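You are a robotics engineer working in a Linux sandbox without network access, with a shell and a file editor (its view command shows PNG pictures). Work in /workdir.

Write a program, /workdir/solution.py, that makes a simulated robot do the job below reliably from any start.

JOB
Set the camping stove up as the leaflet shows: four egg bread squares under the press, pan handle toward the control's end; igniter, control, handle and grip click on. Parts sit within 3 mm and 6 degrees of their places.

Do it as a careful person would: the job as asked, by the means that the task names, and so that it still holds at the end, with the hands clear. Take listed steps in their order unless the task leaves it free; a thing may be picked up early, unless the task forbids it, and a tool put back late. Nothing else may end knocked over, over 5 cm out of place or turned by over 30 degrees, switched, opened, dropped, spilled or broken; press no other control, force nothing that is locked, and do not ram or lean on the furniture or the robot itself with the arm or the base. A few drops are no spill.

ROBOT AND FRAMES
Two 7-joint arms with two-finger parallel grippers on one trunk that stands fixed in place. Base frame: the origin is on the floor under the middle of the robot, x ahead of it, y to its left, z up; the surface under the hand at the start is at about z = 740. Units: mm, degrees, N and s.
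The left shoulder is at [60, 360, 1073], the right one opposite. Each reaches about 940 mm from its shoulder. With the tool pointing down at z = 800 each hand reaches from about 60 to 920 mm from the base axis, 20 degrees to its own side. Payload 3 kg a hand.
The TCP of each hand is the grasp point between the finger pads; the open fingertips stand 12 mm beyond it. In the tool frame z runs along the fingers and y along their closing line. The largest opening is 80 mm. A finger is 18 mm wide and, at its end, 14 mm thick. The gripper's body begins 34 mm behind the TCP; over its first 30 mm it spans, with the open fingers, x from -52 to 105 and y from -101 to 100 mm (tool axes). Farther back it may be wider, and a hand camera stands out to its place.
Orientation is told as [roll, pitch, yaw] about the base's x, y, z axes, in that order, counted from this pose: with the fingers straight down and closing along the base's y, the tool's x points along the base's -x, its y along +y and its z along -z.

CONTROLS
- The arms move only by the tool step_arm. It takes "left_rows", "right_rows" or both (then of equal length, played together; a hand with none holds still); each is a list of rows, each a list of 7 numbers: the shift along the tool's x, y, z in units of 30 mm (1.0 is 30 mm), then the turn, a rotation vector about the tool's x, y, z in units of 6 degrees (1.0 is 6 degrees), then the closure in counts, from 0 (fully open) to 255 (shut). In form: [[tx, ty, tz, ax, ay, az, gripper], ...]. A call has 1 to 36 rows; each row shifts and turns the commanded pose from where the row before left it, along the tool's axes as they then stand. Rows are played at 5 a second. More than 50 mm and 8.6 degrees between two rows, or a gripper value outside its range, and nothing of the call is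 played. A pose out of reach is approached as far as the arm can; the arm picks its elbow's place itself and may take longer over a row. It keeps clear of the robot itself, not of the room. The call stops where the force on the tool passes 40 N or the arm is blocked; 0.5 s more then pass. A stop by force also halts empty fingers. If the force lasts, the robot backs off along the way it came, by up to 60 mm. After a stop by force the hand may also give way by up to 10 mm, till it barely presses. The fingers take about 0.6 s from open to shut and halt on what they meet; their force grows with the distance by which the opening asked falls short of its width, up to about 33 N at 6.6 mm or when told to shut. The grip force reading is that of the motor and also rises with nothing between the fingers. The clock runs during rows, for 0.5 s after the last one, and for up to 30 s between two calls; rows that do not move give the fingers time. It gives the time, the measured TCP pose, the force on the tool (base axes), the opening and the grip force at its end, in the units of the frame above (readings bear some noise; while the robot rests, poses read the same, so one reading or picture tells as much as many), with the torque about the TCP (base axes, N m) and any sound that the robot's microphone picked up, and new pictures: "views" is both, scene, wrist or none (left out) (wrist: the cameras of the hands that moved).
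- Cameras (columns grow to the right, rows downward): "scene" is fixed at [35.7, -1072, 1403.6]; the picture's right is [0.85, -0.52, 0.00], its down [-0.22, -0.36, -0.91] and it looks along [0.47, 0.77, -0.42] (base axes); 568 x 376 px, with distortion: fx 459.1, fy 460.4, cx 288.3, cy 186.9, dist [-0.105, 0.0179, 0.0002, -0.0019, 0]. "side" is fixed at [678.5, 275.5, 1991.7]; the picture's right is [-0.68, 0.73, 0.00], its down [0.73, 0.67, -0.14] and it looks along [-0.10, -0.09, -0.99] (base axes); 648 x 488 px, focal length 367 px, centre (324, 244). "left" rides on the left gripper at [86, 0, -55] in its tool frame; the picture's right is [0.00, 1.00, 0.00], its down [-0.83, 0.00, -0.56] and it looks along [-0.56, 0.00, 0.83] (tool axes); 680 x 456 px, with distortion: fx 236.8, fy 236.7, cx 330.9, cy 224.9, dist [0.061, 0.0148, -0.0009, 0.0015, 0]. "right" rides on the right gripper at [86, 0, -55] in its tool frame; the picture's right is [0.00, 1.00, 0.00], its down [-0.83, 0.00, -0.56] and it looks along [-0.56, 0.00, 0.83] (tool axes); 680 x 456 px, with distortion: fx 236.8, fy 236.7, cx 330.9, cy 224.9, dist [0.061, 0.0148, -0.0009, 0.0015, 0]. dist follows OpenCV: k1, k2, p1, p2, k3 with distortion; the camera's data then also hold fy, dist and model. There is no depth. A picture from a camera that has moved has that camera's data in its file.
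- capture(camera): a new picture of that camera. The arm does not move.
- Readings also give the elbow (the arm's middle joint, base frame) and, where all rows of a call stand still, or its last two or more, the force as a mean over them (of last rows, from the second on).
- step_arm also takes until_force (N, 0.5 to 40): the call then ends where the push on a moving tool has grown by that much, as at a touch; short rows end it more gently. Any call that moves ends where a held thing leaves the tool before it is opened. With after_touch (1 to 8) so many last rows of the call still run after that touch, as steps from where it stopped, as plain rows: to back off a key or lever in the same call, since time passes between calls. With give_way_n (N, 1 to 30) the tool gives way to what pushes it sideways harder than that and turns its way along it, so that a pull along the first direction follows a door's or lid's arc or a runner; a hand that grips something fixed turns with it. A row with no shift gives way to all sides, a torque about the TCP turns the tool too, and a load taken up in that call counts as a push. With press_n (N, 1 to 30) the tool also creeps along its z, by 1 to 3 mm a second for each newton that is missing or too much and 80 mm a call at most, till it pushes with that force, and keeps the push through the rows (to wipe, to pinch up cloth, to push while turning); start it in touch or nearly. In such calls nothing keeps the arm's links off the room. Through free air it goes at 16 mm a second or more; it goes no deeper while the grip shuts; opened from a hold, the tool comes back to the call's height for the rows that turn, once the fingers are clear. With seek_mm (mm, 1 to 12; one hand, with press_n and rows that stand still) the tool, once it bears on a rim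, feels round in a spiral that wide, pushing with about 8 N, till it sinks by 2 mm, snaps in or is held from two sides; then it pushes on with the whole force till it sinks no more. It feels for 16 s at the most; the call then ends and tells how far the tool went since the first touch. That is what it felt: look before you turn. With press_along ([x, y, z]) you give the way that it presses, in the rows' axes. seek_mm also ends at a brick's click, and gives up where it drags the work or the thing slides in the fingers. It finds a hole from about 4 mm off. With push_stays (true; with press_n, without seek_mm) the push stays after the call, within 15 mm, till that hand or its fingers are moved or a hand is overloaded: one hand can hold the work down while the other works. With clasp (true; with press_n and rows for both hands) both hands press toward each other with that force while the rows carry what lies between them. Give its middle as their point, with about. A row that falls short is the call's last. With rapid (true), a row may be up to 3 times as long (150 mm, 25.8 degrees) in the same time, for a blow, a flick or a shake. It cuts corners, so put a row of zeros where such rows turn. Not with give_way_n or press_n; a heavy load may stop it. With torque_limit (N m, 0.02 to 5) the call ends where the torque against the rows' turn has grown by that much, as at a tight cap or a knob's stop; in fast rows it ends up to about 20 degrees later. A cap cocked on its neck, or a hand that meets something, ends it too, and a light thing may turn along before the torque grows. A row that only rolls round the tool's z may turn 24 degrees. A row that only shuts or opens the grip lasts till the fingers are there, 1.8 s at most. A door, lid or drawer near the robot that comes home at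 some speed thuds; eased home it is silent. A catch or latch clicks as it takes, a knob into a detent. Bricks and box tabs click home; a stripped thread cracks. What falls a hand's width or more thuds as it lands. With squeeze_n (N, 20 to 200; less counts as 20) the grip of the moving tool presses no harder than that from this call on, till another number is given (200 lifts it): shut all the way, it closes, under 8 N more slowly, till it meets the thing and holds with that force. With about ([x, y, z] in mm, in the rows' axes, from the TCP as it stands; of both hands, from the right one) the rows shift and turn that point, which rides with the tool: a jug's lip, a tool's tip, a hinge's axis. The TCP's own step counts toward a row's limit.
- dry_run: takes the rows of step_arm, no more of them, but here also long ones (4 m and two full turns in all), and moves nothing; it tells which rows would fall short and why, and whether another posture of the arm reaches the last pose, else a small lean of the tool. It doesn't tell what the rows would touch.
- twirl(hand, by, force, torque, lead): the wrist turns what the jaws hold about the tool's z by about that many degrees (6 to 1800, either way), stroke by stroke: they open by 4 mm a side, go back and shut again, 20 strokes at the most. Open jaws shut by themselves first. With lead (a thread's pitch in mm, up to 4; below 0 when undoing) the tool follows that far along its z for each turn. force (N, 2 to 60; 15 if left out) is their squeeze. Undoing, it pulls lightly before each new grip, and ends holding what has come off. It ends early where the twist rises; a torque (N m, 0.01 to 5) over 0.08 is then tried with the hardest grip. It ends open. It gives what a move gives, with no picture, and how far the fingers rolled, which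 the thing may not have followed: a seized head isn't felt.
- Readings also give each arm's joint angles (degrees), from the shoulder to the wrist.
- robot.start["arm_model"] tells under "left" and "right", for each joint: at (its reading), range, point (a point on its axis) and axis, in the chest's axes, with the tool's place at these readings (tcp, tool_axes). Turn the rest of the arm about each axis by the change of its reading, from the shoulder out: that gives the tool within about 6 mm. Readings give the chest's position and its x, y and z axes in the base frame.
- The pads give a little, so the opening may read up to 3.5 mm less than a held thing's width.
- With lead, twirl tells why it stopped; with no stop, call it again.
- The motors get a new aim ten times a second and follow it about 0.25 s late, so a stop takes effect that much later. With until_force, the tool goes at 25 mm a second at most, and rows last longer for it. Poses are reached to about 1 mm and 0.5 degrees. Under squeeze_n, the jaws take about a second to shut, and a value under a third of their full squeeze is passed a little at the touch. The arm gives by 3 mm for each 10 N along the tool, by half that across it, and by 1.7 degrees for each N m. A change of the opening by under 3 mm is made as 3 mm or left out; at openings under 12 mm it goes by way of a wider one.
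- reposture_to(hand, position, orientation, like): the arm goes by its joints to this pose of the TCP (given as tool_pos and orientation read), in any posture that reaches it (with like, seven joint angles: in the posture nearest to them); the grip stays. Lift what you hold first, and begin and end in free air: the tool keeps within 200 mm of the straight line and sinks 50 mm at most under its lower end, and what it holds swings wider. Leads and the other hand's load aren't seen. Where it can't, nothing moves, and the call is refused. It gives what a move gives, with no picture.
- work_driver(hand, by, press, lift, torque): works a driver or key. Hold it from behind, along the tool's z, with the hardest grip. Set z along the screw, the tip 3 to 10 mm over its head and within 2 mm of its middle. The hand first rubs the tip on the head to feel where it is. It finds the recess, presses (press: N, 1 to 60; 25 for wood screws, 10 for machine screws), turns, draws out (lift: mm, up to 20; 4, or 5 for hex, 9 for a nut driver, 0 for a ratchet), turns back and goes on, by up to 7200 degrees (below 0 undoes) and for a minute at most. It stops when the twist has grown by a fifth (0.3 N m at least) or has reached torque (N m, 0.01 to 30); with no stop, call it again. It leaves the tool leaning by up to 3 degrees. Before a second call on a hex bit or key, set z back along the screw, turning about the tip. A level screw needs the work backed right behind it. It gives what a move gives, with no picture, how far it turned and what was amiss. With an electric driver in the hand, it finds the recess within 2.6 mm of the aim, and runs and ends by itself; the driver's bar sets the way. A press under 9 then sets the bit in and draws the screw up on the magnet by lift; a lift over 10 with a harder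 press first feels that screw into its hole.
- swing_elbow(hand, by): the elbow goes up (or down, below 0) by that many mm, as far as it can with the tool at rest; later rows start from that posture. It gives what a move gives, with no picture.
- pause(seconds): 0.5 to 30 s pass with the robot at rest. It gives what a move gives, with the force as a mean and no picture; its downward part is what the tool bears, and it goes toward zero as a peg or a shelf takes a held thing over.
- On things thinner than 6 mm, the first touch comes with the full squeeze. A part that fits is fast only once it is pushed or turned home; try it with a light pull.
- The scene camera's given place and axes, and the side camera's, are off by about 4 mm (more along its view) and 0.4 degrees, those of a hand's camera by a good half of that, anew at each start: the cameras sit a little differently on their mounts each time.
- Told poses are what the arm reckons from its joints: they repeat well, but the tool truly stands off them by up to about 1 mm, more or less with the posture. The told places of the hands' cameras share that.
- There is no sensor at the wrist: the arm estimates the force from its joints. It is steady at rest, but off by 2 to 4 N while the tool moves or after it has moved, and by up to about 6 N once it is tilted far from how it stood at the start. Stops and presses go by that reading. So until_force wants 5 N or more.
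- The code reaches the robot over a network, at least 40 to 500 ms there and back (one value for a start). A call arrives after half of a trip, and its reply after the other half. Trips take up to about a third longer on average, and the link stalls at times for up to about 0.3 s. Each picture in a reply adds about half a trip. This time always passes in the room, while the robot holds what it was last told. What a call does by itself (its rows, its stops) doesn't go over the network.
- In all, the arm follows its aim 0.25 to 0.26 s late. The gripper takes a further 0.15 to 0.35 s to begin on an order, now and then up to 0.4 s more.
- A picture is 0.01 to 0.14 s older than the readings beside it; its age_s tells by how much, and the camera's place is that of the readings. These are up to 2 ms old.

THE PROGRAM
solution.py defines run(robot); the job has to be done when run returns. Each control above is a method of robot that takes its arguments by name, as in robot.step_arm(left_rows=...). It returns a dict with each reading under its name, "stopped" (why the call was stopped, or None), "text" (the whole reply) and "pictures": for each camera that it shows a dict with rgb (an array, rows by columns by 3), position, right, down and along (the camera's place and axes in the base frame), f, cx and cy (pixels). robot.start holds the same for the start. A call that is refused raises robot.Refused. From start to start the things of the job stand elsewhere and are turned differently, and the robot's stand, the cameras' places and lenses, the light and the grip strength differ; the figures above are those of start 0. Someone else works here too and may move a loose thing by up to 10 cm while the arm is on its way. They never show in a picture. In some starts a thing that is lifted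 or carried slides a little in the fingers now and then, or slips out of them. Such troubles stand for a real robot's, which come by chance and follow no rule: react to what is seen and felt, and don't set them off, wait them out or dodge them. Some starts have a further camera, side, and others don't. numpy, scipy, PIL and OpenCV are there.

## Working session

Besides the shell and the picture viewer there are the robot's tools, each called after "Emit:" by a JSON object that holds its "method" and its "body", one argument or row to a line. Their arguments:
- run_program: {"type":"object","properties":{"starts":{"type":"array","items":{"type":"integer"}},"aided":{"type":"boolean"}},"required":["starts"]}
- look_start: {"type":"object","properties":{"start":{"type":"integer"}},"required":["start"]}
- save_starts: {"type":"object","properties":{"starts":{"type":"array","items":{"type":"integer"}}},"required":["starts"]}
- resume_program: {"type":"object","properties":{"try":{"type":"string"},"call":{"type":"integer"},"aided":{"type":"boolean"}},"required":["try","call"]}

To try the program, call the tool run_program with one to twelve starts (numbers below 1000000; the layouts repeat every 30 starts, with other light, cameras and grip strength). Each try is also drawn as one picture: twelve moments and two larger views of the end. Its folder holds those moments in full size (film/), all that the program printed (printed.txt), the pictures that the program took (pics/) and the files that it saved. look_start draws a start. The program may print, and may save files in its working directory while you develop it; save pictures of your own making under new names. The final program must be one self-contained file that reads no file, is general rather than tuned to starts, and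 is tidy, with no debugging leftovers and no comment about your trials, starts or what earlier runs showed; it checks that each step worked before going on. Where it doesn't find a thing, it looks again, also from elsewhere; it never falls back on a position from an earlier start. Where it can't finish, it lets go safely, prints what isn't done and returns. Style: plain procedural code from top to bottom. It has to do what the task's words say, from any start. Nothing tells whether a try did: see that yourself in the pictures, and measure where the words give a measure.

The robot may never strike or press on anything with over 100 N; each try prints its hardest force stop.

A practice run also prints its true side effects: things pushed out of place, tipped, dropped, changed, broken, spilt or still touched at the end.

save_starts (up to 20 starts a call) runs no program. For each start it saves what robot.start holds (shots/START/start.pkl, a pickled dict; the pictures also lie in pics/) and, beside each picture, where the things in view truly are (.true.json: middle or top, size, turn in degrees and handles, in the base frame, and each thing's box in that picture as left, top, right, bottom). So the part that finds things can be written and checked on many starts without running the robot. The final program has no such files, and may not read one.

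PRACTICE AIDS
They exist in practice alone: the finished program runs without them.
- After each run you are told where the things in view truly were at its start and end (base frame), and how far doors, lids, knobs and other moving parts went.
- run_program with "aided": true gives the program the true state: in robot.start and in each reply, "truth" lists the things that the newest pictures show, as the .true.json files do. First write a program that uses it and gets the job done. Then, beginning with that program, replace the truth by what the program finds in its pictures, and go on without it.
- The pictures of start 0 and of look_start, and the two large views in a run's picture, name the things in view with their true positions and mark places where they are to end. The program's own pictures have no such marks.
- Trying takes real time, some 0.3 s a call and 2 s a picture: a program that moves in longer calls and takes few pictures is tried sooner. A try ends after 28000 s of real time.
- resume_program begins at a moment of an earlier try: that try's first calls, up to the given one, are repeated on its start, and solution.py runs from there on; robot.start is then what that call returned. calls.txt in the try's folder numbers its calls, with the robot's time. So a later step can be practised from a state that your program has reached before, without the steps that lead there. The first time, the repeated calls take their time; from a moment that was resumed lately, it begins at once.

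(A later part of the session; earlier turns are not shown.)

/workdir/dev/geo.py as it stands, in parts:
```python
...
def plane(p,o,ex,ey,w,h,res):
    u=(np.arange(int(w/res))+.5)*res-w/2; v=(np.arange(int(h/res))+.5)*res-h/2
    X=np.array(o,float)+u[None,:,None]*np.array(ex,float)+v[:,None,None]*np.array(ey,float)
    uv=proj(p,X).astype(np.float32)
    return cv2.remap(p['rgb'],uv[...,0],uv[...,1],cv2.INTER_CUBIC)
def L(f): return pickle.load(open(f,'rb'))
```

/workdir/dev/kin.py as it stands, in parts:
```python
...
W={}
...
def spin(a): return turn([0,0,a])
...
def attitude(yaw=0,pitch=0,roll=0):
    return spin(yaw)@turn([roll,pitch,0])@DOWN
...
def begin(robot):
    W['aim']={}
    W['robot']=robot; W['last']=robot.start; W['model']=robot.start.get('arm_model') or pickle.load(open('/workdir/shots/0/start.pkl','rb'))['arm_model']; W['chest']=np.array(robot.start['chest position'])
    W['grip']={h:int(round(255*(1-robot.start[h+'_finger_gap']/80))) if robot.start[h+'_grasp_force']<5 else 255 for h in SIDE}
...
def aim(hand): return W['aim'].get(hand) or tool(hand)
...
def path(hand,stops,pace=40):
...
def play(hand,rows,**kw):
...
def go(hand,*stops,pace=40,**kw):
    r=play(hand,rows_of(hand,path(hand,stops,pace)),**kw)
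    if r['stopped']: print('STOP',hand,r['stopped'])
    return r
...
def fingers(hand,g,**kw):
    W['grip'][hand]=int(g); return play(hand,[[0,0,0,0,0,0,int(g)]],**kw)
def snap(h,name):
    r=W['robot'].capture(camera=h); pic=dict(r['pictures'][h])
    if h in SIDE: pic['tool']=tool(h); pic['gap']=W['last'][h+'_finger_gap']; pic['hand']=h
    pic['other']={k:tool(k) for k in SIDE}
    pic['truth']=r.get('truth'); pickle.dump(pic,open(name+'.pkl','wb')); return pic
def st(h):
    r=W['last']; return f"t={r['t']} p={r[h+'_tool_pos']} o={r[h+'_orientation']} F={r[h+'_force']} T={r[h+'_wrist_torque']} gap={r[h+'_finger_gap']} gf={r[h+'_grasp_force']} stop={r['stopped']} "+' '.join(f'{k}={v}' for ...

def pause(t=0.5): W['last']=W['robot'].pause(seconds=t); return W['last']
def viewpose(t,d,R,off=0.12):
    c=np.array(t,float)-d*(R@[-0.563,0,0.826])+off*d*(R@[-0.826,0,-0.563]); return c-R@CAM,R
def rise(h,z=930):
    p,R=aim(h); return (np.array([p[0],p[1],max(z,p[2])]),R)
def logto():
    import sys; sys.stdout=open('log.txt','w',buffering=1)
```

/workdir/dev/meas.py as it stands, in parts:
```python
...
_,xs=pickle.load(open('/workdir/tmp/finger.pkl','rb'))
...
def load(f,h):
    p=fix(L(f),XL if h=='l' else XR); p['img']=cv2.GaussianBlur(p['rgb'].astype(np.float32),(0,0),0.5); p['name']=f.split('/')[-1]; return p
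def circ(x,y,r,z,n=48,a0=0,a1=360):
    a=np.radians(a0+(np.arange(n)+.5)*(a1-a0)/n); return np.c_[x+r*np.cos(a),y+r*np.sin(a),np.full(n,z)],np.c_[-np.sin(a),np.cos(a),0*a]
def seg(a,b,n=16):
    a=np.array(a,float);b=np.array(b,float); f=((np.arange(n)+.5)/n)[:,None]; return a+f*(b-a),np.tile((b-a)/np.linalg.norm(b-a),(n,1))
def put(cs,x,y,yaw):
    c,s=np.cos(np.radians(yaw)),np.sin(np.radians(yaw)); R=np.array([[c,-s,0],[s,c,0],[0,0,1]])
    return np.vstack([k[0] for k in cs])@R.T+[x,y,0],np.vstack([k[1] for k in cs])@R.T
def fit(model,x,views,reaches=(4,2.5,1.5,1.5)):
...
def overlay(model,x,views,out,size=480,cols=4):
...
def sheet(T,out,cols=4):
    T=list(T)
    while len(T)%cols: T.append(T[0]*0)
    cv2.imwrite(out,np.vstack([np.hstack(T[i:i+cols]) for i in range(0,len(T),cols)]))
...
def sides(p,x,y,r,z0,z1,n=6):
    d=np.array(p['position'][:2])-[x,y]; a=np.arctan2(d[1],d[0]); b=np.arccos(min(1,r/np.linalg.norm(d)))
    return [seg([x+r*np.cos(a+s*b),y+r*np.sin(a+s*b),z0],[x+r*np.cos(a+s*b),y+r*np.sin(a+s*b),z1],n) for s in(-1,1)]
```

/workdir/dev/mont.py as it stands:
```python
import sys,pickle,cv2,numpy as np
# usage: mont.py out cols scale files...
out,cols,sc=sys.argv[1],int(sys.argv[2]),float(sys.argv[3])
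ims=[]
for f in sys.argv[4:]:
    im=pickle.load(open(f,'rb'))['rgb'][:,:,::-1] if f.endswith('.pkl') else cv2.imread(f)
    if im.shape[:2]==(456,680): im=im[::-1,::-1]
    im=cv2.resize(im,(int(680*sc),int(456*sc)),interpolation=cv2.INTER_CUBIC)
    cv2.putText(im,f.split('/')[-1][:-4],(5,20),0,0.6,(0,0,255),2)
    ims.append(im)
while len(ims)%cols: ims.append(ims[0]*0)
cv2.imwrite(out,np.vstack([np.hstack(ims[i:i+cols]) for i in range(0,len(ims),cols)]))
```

View /workdir/tmp/leafA.png

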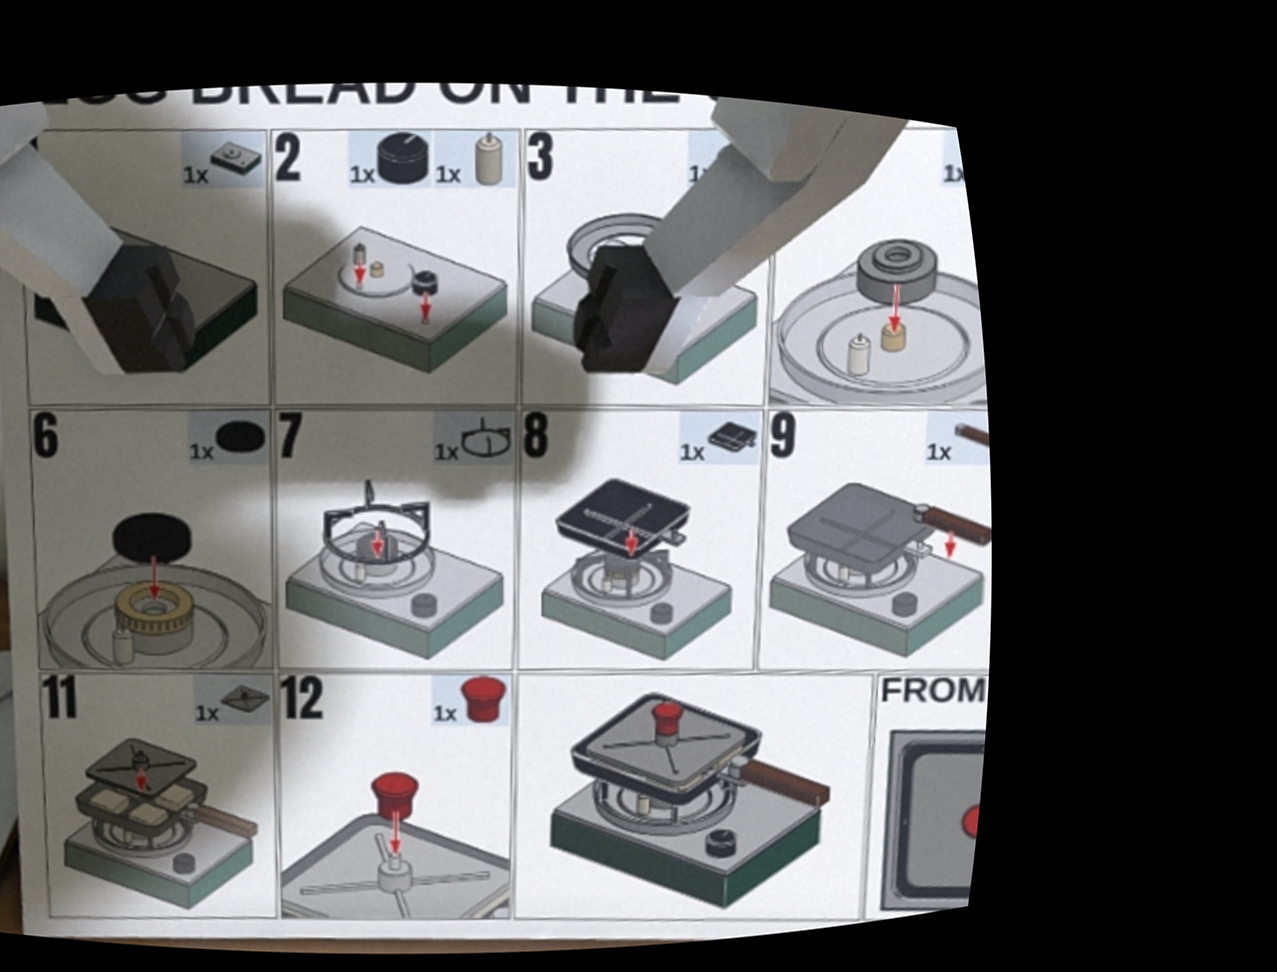

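View /workdir/tmp/leafB.png

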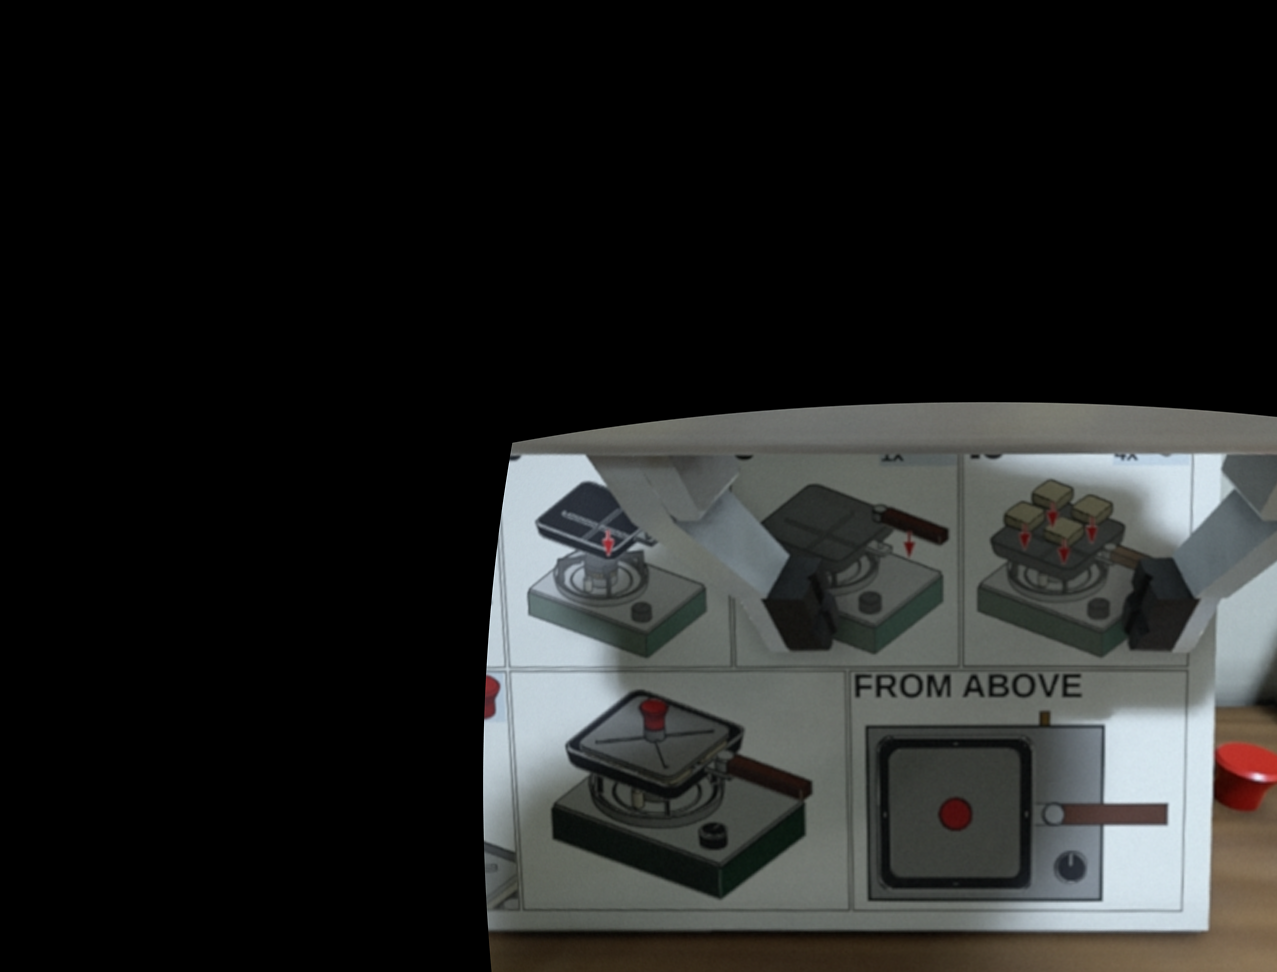

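```bash
cd /workdir; cat > tmp/leaf.py <<'E'
import sys; sys.path.insert(0,'dev')
from geo import *
up=np.array([0.545,0,0.838])
p=L(f'runs/003_start0/leafB.pkl')
o=np.array([850,-5,740])+up*165
def at(u,v): return o+np.array([0,-1,0])*(u*.36-230)-up*(v*.36-175)
im=plane(p,at(1075,565),[0,-1,0],-up,80,76,0.08)
im=(255*(im/im.max())**.7).astype(np.uint8)
cv2.imwrite(f'tmp/a.png',im[:,:,::-1])
E
python3 tmp/leaf.py
```

```text
(no output)
```

View /workdir/tmp/a.png

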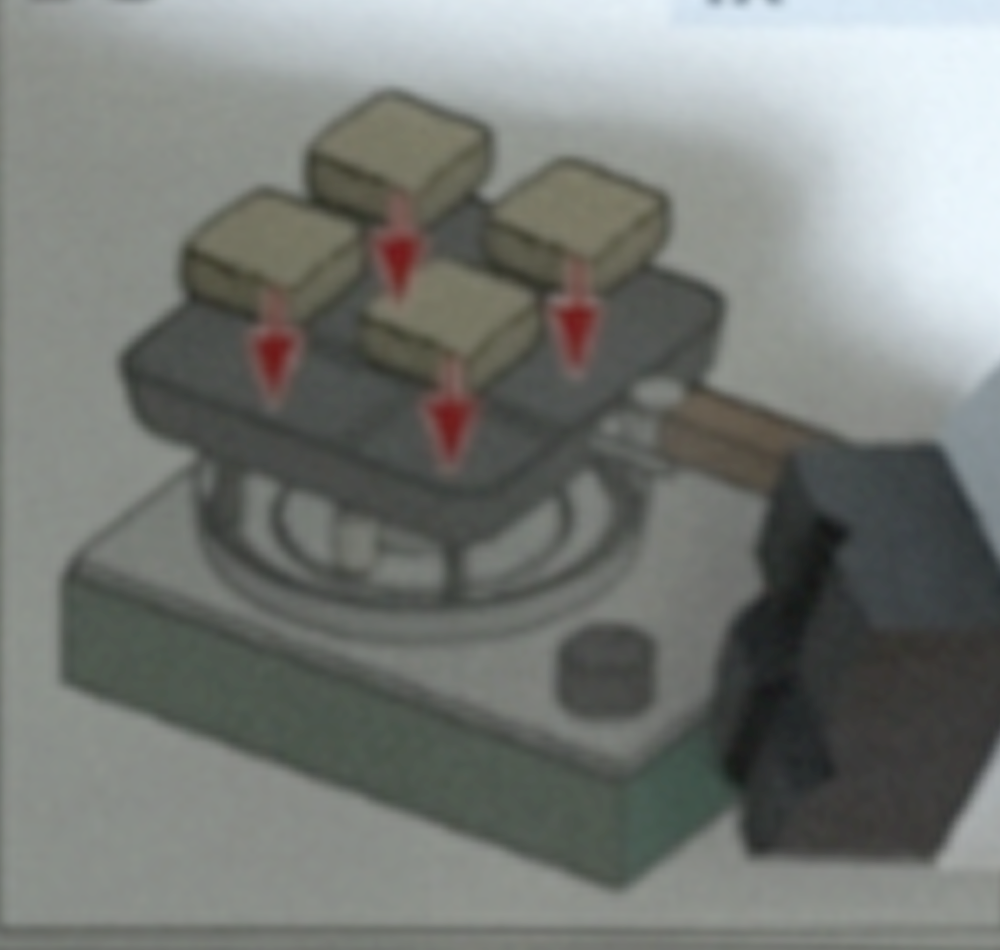

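```bash
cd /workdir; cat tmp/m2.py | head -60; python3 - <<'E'
import sys; sys.path.insert(0,'dev')
from geo import *
T=[]
for n in ['pan_a','pan_b','pan_c','tab_a']:
    p=L(f'runs/003_start0/{n}.pkl'); print(n,p['position'],np.round(p['along'],2))
    T.append((255*(p['rgb'][::-1,::-1,::-1]/255)**.55).astype(np.uint8))
cv2.imwrite('tmp/a.png',np.vstack([np.hstack(T[:2]),np.hstack(T[2:])]))
E
```

```text
import sys,warnings; sys.path.insert(0,'/workdir/dev'); warnings.simplefilter('ignore')
from meas import *
d='runs/003_start0/'
LL=lambda *k:[load(d+a+'.pkl','l') for a in k]
RR=lambda *k:[load(d+a+'.pkl','r') for a in k]
T=[]
V=LL('bowl_a','bowl_b','bowl_c')
bowl=lambda m,p:put([circ(0,0,m['ro'],m['zo']),circ(0,0,m['ri'],m['zi'])],m['x'],m['y'],0)
b=fit(bowl,dict(x=574,y=537,ro=80,zo=755,ri=50.5,zi=743),V); T+=overlay(bowl,b,[V[0],V[2]],None)
V=LL('stand_a','stand_c','press_a','bowl_b','bread_a','tab_a')
def stand(m,p):
    cs=[circ(0,0,m['ro'],m['z0']),circ(0,0,m['ri'],m['z0'])]
    for k in range(4): cs.append(put([seg([m['r1'],0,m['zt']],[m['r2'],0,m['zt']],4)],0,0,45+90*k))
    return put(cs,m['x'],m['y'],m['yaw'])
T+=overlay(stand,dict(x=854,y=519,yaw=-160-45,ro=73.5,ri=67,z0=745,r1=38,r2=73,zt=787),[V[1],V[3]],None)
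V=LL('pan_a','pan_b','pan_c','tab_a','tab_b')
def pan(m,p):
    a=m['a']; cs=[put([seg([a,-60,m['z']],[a,60,m['z']])],0,0,90*k) for k in range(4)]
    return put(cs,m['x'],m['y'],m['yaw'])
s=fit(pan,dict(x=491.8,y=312.1,yaw=10,a=80,z=768),V[:3]); T+=overlay(pan,s,V[:2],None)
def tab(m,p):
    return put([seg([84,m['w'],m['z']],[m['e'],m['w'],m['z']],6),seg([84,-m['w'],m['z']],[m['e'],-m['w'],m['z']],6),seg([m['e'],-m['w'],m['z']],[m['e'],m['w'],m['z']],6),circ(m['px'],0,m['r'],m['zp'],12)],s['x'],s['y'],s['yaw'])
t=fit(tab,dict(w=11,e=113,z=763,px=101,r=3,zp=773),[V[0],V[1],V[3],V[4]],(3,2,1.5)); T+=overlay(tab,t,[V[0],V[4]],None)
V=LL('press_a','stand_c','bread_a','leafA')
def press(m,p):
    a=m['a']; cs=[put([seg([a,-50,m['z']],[a,50,m['z']])],0,0,90*k) for k in range(4)]+[circ(0,0,m['r'],m['zh'],20),circ(0,0,3,774,8)]
    return put(cs,m['x'],m['y'],m['yaw'])
s=fit(press,dict(x=911,y=309,yaw=10,a=66,z=744,r=12,zh=760),V[:3],(3,2,1.5)); T+=overlay(press,s,V[1:3],None)
V=LL('bread_a','tab_a','pan_b')
def bread(m,p):
    a=m['a']; return put([put([seg([a,-18,m['z']],[a,18,m['z']])],0,0,90*k) for k in range(4)],m['x'],m['y'],m['yaw'])
s=fit(bread,dict(x=706,y=320,yaw=2,a=24,z=757),V,(3,2,1.5)); T+=overlay(bread,s,V[:2],None)
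sheet(T,'tmp/a.png')
V=RR('base_a','base_b','ring_a','ring_b')
m=lambda m,p:put([circ(0,0,m['r'],m['z']),circ(0,0,m['r2'],m['z2'],24),circ(0,0,m['r3'],m['z2'],16)],m['x'],m['y'],0)
fit(m,dict(x=627,y=-206,r=27,z=758,r2=16.5,z2=763,r3=9),V,(2,1.5,1.5))
m=lambda m,p:put([circ(0,0,m['r'],m['z']),circ(0,0,m['r2'],m['z'],24)],m['x'],m['y'],0)
fit(m,dict(x=591,y=-105,r=28,z=751,r2=17),V,(2,1.5,1.5))
V=RR('handle_a','handle_b','igniter_a','igniter_b')
m=lambda m,p:put([circ(0,0,m['r'],m['z'],24),seg([20,m['w'],m['zw']],[105,m['w'],m['zw']]),seg([20,-m['w'],m['zw']],[105,-m['w'],m['zw']])],m['x'],m['y'],m['yaw'])
fit(m,dict(x=442,y=-176.5,yaw=91,r=12,z=756,w=10.5,zw=753),V,(2,1.5,1.5))
pan_a [528.6 315.9 915.8] [ 0.  0. -1.]
pan_b [434.4 314.7 900.4] [ 0.56  0.   -0.83]
pan_c [374.7 316.2 860.4] [ 0.86 -0.   -0.51]
tab_a [538.3 330.8 881.7] [ 0.56  0.01 -0.83]
```

View /workdir/tmp/a.png

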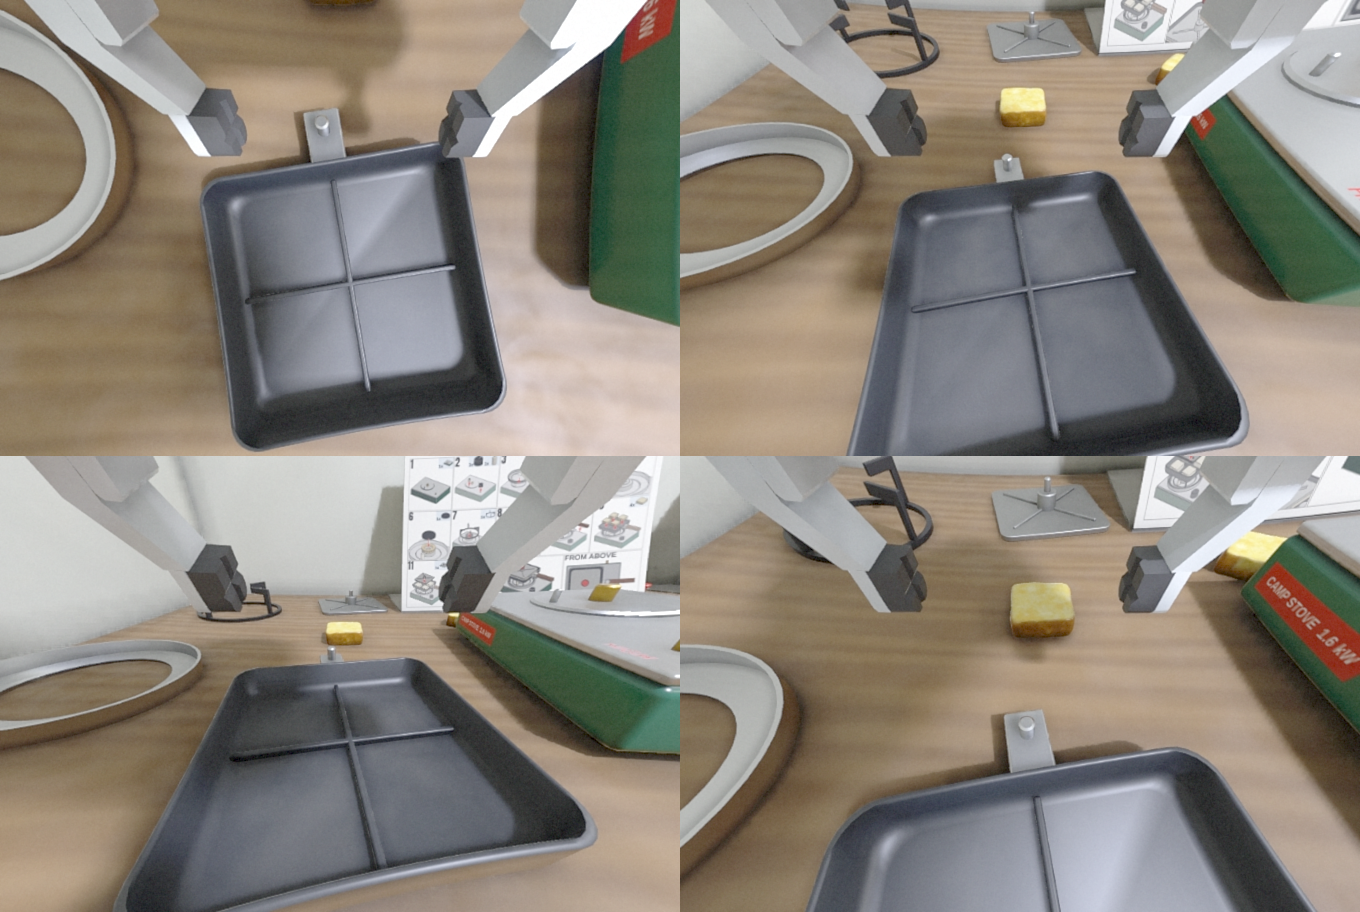

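```bash
cd /workdir; cat >> dev/kin.py <<'E'
def truth(name=None,cam='scene'):
    T=W['robot'].capture(camera=cam)['truth']
    if isinstance(T,dict): T=T['things']
    return [t for t in T if name is None or name in t['name']]
def tr(name,cam='scene'):
    for t in truth(name,cam): print('  TRUTH',t['name'],t['centre'],'yaw',t['yaw'],'tilt',t['tilt'],t['foot_top_z'])
def gapto(h,gap,**kw): return fingers(h,round(255*(1-gap/80)),**kw)
def P(*a): return np.array(a,float)
def shift(h,d,pace=40,**kw):
    p,R=aim(h); return go(h,(p+np.array(d,float),R),pace=pace,**kw)
def still(h,n=3,**kw): return play(h,[[0,0,0,0,0,0,W['grip'][h]]]*n,**kw)
E
cat dev/kin.py > solution.py; cat >> solution.py <<'E'
def run(robot):
    logto(); begin(robot); h='right'
    go('left',(P(450,480,1000),attitude(0)))
    syaw=-90; S=P(641,-40,0)-spin(syaw)@[0,7,0]
    at=lambda x,y,z:S+spin(syaw)@[x,y,0]+[0,0,z]
    for i,(yaw,tgt) in enumerate([(0,at(-30,-20,805)),(90,at(-30,-20,805)),(-60,at(-30,-20,805)),(180,at(-30,-20,805)),(0,at(88,-55,805)),(90,at(88,-55,805))]):
        go(h,viewpose(tgt,125,attitude(yaw))); pause(); snap(h,f'peg{i}'); print(st(h))
    R=attitude(60); c=P(407,-119,755)
    go(h,rise(h),(c+[0,0,120],R),(c,R)); print(st(h)); fingers(h,255); print(st(h))
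    R=attitude(60-135); t=at(88,-55,797+15)
    go(h,rise(h,900),(t+[0,0,80],R),(t+[0,0,20],R)); pause(); print(st(h)); snap(h,'ctl0')
    r=go(h,(t-[0,0,2],R),pace=3,until_force=8); print(st(h)); print(r['text']); snap(h,'ctl1'); tr('control',h)
    r=still(h,5,press_n=25); print(st(h)); print(r['text']); tr('control',h)
    r=shift(h,[0,0,2],pace=1); print(st(h))
    gapto(h,60); shift(h,[0,0,60]); snap(h,'ctl2'); tr('control',h); tr('stove',h)
E
```

```text
(no output)
```

Emit:
{"method": "run_program", "body": {
  "starts": [1],
  "aided": true
}}

```text
start 1: the program ran to its end; ended at 61 s after 35 calls; force stops 1, the hardest at 118 N; side effects: none; picture: runs/007_start1/film.png
truly, at the start (base frame, mm): camping stove middle [641.0, -40.0, 778.0], turned -90.0 degrees; drip bowl middle [463.0, 401.0, 747.0], turned 14.0 degrees; burner base middle [546.0, -285.0, 751.0], turned -77.0 degrees; flame ring middle [390.0, -220.0, 745.0], turned -130.0 degrees; flame cover middle [786.0, -394.0, 747.0], turned 81.0 degrees; pot stand middle [894.0, 412.0, 763.0], turned -130.0 degrees; griddle pan middle [618.0, 193.0, 756.0], turned 4.0 degrees; egg bread square middle [787.0, 62.0, 749.0], turned -87.0 degrees; egg bread square middle [790.0, -33.0, 749.0], turned 45.0 degrees; egg bread square middle [632.0, -304.0, 749.0], turned -89.0 degrees; egg bread square middle [713.0, -289.0, 749.0], turned -84.0 degrees; bread press middle [823.0, 204.0, 757.0], turned -91.0 degrees; igniter middle [450.0, -25.0, 747.0], turned -151.0 degrees; gas control middle [407.0, -119.0, 750.0], turned 45.0 degrees; griddle handle middle [666.0, -201.0, 748.0], turned 7.0 degrees; press grip middle [712.0, -387.0, 753.0], turned 111.0 degrees
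truly, at the end (base frame, mm): camping stove middle [641.0, -40.0, 778.0], turned -90.0 degrees; drip bowl middle [463.0, 401.0, 747.0], turned 14.0 degrees; burner base middle [546.0, -285.0, 751.0], turned -77.0 degrees; flame ring middle [390.0, -220.0, 745.0], turned -130.0 degrees; flame cover middle [786.0, -394.0, 747.0], turned 81.0 degrees; pot stand middle [894.0, 412.0, 763.0], turned -130.0 degrees; griddle pan middle [618.0, 193.0, 756.0], turned 4.0 degrees; egg bread square middle [787.0, 62.0, 749.0], turned -87.0 degrees; egg bread square middle [790.0, -33.0, 749.0], turned 45.0 degrees; egg bread square middle [632.0, -304.0, 749.0], turned -89.0 degrees; egg bread square middle [713.0, -289.0, 749.0], turned -84.0 degrees; bread press middle [823.0, 204.0, 757.0], turned -91.0 degrees; igniter middle [450.0, -25.0, 747.0], turned -151.0 degrees; gas control middle [578.0, -128.0, 809.0], turned -88.0 degrees; griddle handle middle [666.0, -201.0, 748.0], turned 7.0 degrees; press grip middle [712.0, -387.0, 753.0], turned 111.0 degrees
```

```bash
cd /workdir; cat runs/007_start1/log.txt; python3 dev/mont.py tmp/a.png 3 0.8 runs/007_start1/peg?.pkl runs/007_start1/ctl?.pkl
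```

```text
STOP left stopped in row 11 (left hand): the force on the tool passed its limit at 118 N (the readings are from after the stop); the commanded pose is now the measured one
t=7.0 p=[641.8, -10.4, 861.7] o=[0.0, 0.0, 0.1] F=[-0.3, 2.1, 0.2] T=[-0.3, -0.09, -0.2] gap=80.1 gf=0.0 stop=None stops so far=1, the hardest at 118 N
t=11.7 p=[614.0, 18.1, 862.2] o=[0.0, 0.0, 90.0] F=[-0.4, 2.1, 0.6] T=[-0.07, -0.18, -0.1] gap=80.1 gf=0.0 stop=None stops so far=1, the hardest at 118 N
t=18.1 p=[627.7, -34.0, 862.2] o=[0.2, 0.1, -60.2] F=[-0.1, -1.2, 1.0] T=[0.16, 0.18, -0.36] gap=80.1 gf=0.0 stop=None stops so far=1, the hardest at 118 N
t=26.9 p=[585.6, -9.5, 862.4] o=[0.2, -0.1, -179.8] F=[-0.1, 0.8, -1.0] T=[-0.01, -0.03, -0.06] gap=80.1 gf=0.1 stop=None stops so far=1, the hardest at 118 N
t=34.2 p=[605.9, -127.8, 861.9] o=[-0.1, 0.2, 0.2] F=[0.4, 1.9, -1.7] T=[-0.08, 0.32, -0.15] gap=80.1 gf=0.0 stop=None stops so far=1, the hardest at 118 N
t=38.9 p=[578.5, -99.4, 862.1] o=[-0.1, 0.0, 90.0] F=[1.0, 1.4, -0.2] T=[-0.04, 0.18, -0.04] gap=80.1 gf=0.0 stop=None stops so far=1, the hardest at 118 N
t=42.0 p=[405.0, -118.1, 755.0] o=[-0.1, 0.0, 59.9] F=[0.3, 1.6, 1.8] T=[0.03, 0.12, -0.03] gap=80.1 gf=0.1 stop=None stops so far=1, the hardest at 118 N
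t=43.6 p=[405.7, -118.5, 754.5] o=[-0.1, 0.0, 59.9] F=[1.0, -0.2, 1.4] T=[0.24, 0.14, -0.11] gap=33.0 gf=38.8 stop=None stops so far=1, the hardest at 118 N
t=50.4 p=[577.5, -127.5, 832.7] o=[0.0, 0.0, -74.9] F=[0.9, 2.3, -0.3] T=[-0.21, 0.3, -0.14] gap=33.0 gf=39.2 stop=None stops so far=1, the hardest at 118 N
STOP right stopped in row 8 (right hand): the force on the tool changed by as much as was asked; the commanded pose now lies on the row's line, as far along as the tool got
t=53.2 p=[578.3, -127.1, 814.7] o=[0.0, 0.0, -74.9] F=[0.8, 1.9, 0.1] T=[-0.06, 0.06, -0.08] gap=33.0 gf=38.5 stop=stopped in row 8 (right hand): the force on the tool changed by as much as was asked; the commanded pose now lies on the row's line, as far along as the tool got stops so far=1, the hardest at 118 N stopped in row 8 (right hand)=the force on the tool changed by as much as was asked; the commanded pose now lies on the row's line, as far along as the tool got
t: 53.2
left_tool_pos: [446.8, 449.1, 1006.4]
left_orientation: [-0.4, 0.4, 0.0]
left_force: [0.5, -0.3, -0.1]
left_wrist_torque: [-0.01, 0.11, -0.15]
left_finger_gap: 80.1
left_grasp_force: 0.1
left_joint angles: [10.7, -22.9, -23.9, 150.8, -11.2, 51.4, -4.4]
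left_elbow: [13.0, 403.0, 1392.9]
right_tool_pos: [578.3, -127.1, 814.7]
right_orientation: [0.0, 0.0, -74.9]
right_force: [0.8, 1.9, 0.1]
right_wrist_torque: [-0.06, 0.06, -0.08]
right_finger_gap: 33.0
right_grasp_force: 38.5
right_joint angles: [7.1, 28.8, 16.3, 122.6, -15.3, 30.6, 109.6]
right_elbow: [277.0, -309.9, 1311.9]
right joints allow a turn about the tool's z of: [60.0, -350.0]
chest position: [0.1, -0.0, 1073.1]
chest axes: [[1.0, 0.0, 0.0], [0.0, 1.0, 0.0], [0.0, 0.0, 1.0]]
stops so far: 1, the hardest at 118 N
stopped in row 8 (right hand): the force on the tool changed by as much as was asked; the commanded pose now lies on the row's line, as far along as the tool got
  TRUTH gas control [578.0, -127.0, 810.0] yaw -88.0 tilt 0 [800.0, 820.0]
t=55.7 p=[578.2, -127.4, 813.4] o=[0.0, -0.1, -74.9] F=[-8.7, -3.0, 24.9] T=[-0.18, 0.27, -0.15] gap=33.0 gf=39.0 stop=None heard=snap stops so far=1, the hardest at 118 N
t: 55.7
left_tool_pos: [446.2, 449.1, 1006.7]
left_orientation: [-0.4, 0.4, 0.0]
left_force: [0.0, -0.3, -0.1]
left_mean force: [0.23, -0.13, -0.07]
left_wrist_torque: [-0.03, 0.06, -0.15]
left_finger_gap: 80.1
left_grasp_force: 0.2
left_joint angles: [10.7, -22.9, -23.9, 150.8, -11.2, 51.4, -4.4]
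left_elbow: [13.0, 403.0, 1392.9]
right_tool_pos: [578.2, -127.4, 813.4]
right_orientation: [0.0, -0.1, -74.9]
right_force: [-8.7, -3.0, 24.9]
right_mean force: [-7.11, -2.21, 20.33]
right_wrist_torque: [-0.18, 0.27, -0.15]
right_finger_gap: 33.0
right_grasp_force: 39.0
right_joint angles: [7.4, 29.0, 16.0, 122.5, -15.4, 30.4, 109.7]
right_elbow: [278.0, -308.9, 1311.0]
right joints allow a turn about the tool's z of: [60.0, -350.0]
chest position: [-0.6, 0.1, 1073.0]
chest axes: [[1.0, 0.0, 0.0007], [0.0, 1.0, 0.0], [-0.0007, 0.0, 1.0]]
heard: snap
stops so far: 1, the hardest at 118 N
  TRUTH gas control [578.0, -128.0, 809.0] yaw -88.0 tilt 0 [799.0, 819.0]
t=57.2 p=[578.2, -127.4, 813.4] o=[0.0, -0.1, -74.9] F=[-7.4, -0.4, 21.3] T=[-0.21, 0.26, -0.16] gap=33.0 gf=39.0 stop=None stops so far=1, the hardest at 118 N
  TRUTH gas control [578.0, -128.0, 809.0] yaw -88.0 tilt 0 [799.0, 819.0]
  TRUTH camping stove [641.0, -40.0, 778.0] yaw -90.0 tilt 0 [740.0, 816.0]
```

View /workdir/tmp/a.png

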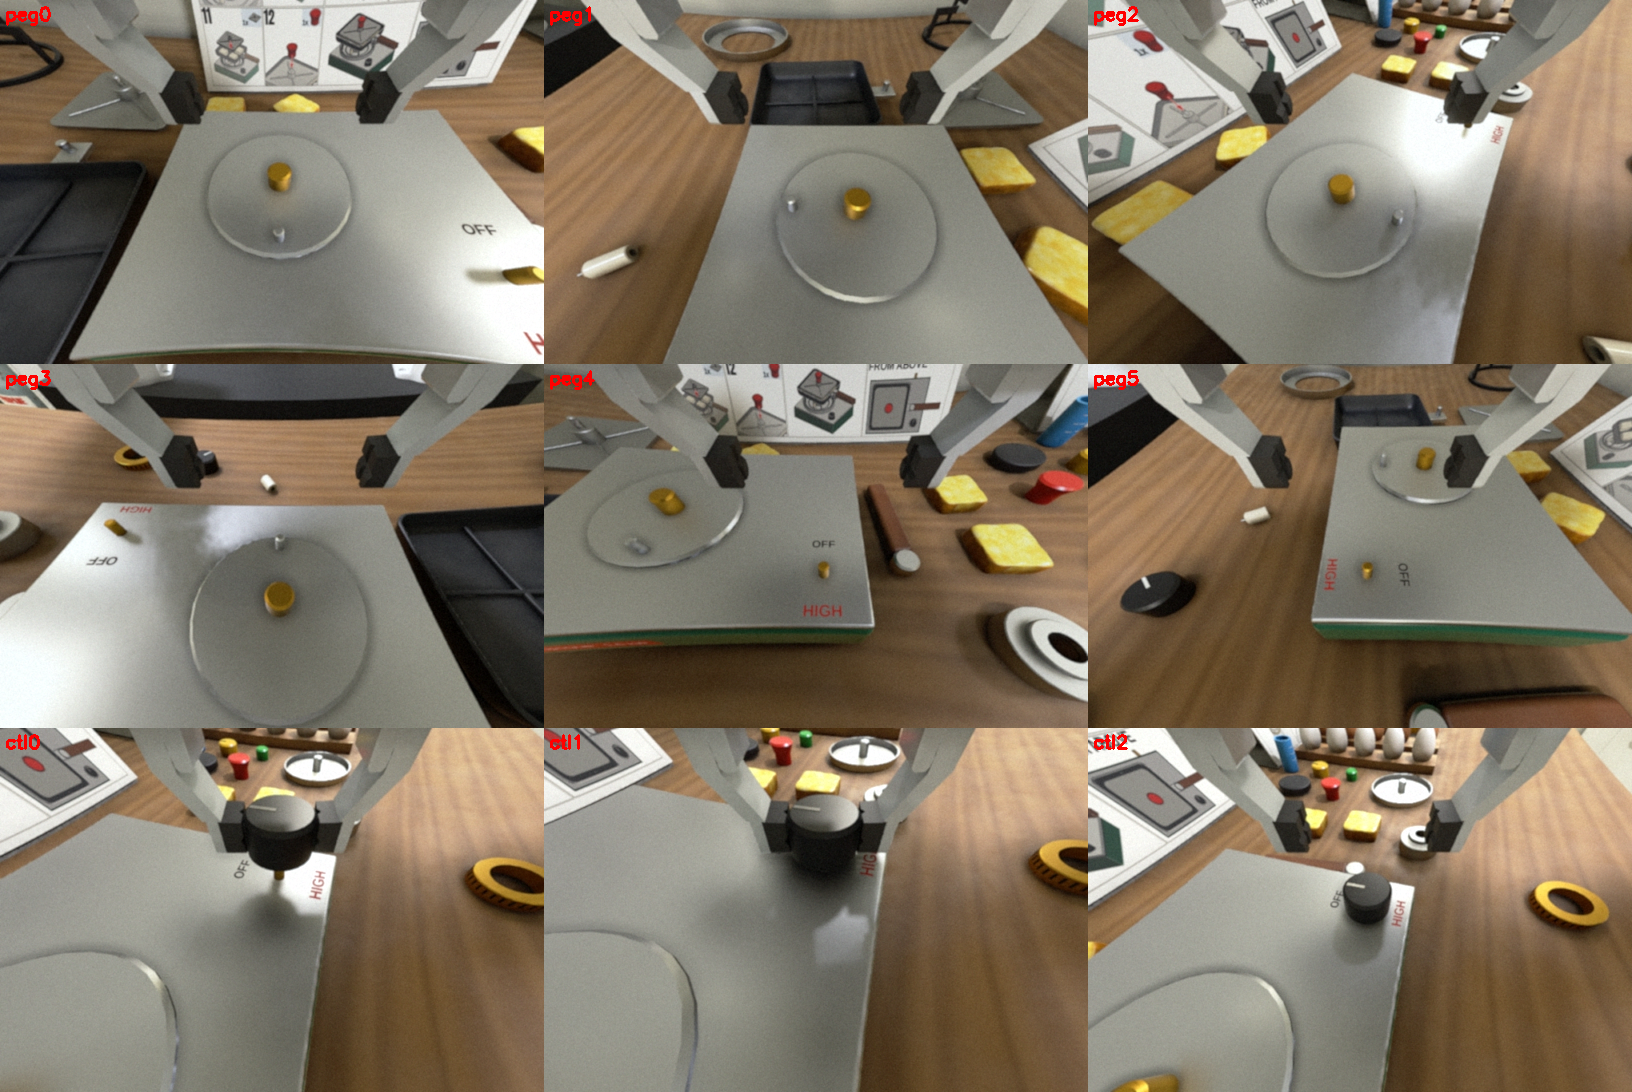

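```bash
cd /workdir
cat > tmp/m3.py <<'E'
import sys,warnings; sys.path.insert(0,'/workdir/dev'); warnings.simplefilter('ignore')
import meas
from meas import *
meas.XR=xs[3]-[0,.45,.3,0,0,0]
V=[load(f'runs/007_start1/peg{i}.pkl','r') for i in range(6)]
def pl(m,p):
    cs=[put([seg([a,-b,m['z']],[a,b,m['z']],24)],0,0,k) for k,a,b in((0,m['a'],80),(90,m['b'],110),(180,m['a'],80),(270,m['b'],110))]
    return put(cs,m['x'],m['y'],m['yaw'])
s=fit(pl,dict(x=634,y=-40,yaw=-90,a=118,b=88,z=797),V,(3,2,1.5,1.5)); T=overlay(pl,s,V[:2],None)
def disc(m,p): return put([circ(m['x'],m['y'],m['r'],m['z'])],s['x'],s['y'],s['yaw'])
d=fit(disc,dict(x=-30,y=0,r=49,z=802),V[:4],(2,1.5,1.5)); T+=overlay(disc,d,V[:2],None)
def peg(m,p):
    c=put([(np.array([[m['x'],m['y'],0]]),np.zeros((1,3)))],s['x'],s['y'],s['yaw'])[0][0]
    return put([circ(c[0],c[1],m['r'],m['z'],16)]+sides(p,c[0],c[1],m['r'],m['z']-9,m['z']-1),0,0,0)
for x,v in((dict(x=-30,y=0,r=8,z=816),V[:4]),(dict(x=-30,y=-40,r=3,z=812),V[:4]),(dict(x=88,y=-55,r=3,z=810),V[4:]+V[3:4])):
    d=fit(peg,x,v,(2,1.5,1.5)); T+=overlay(peg,d,v[:4],None)
sheet(T,'tmp/a.png',5)
E
python3 tmp/m3.py; cat runs/007_start1/calls.txt | tail -5
```

```text
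{'x': 633.62, 'y': -40.06, 'yaw': -90.52, 'a': 117.87, 'b': 87.89, 'z': 797.88} med 0.31 354
{'x': -30.04, 'y': -0.07, 'r': 48.92, 'z': 802.55} med 0.28 171
{'x': -29.94, 'y': -0.05, 'r': 7.94, 'z': 814.79} med 0.39 110
{'x': -29.96, 'y': -40.12, 'r': 3.13, 'z': 813.67} med 0.28 89
{'x': 88.18, 'y': -54.97, 'r': 3.37, 'z': 809.46} med 0.26 77
31 59.0 s step_arm
32 60.2 s step_arm
33 60.5 s capture
34 60.8 s capture
35 61.1 s capture
```

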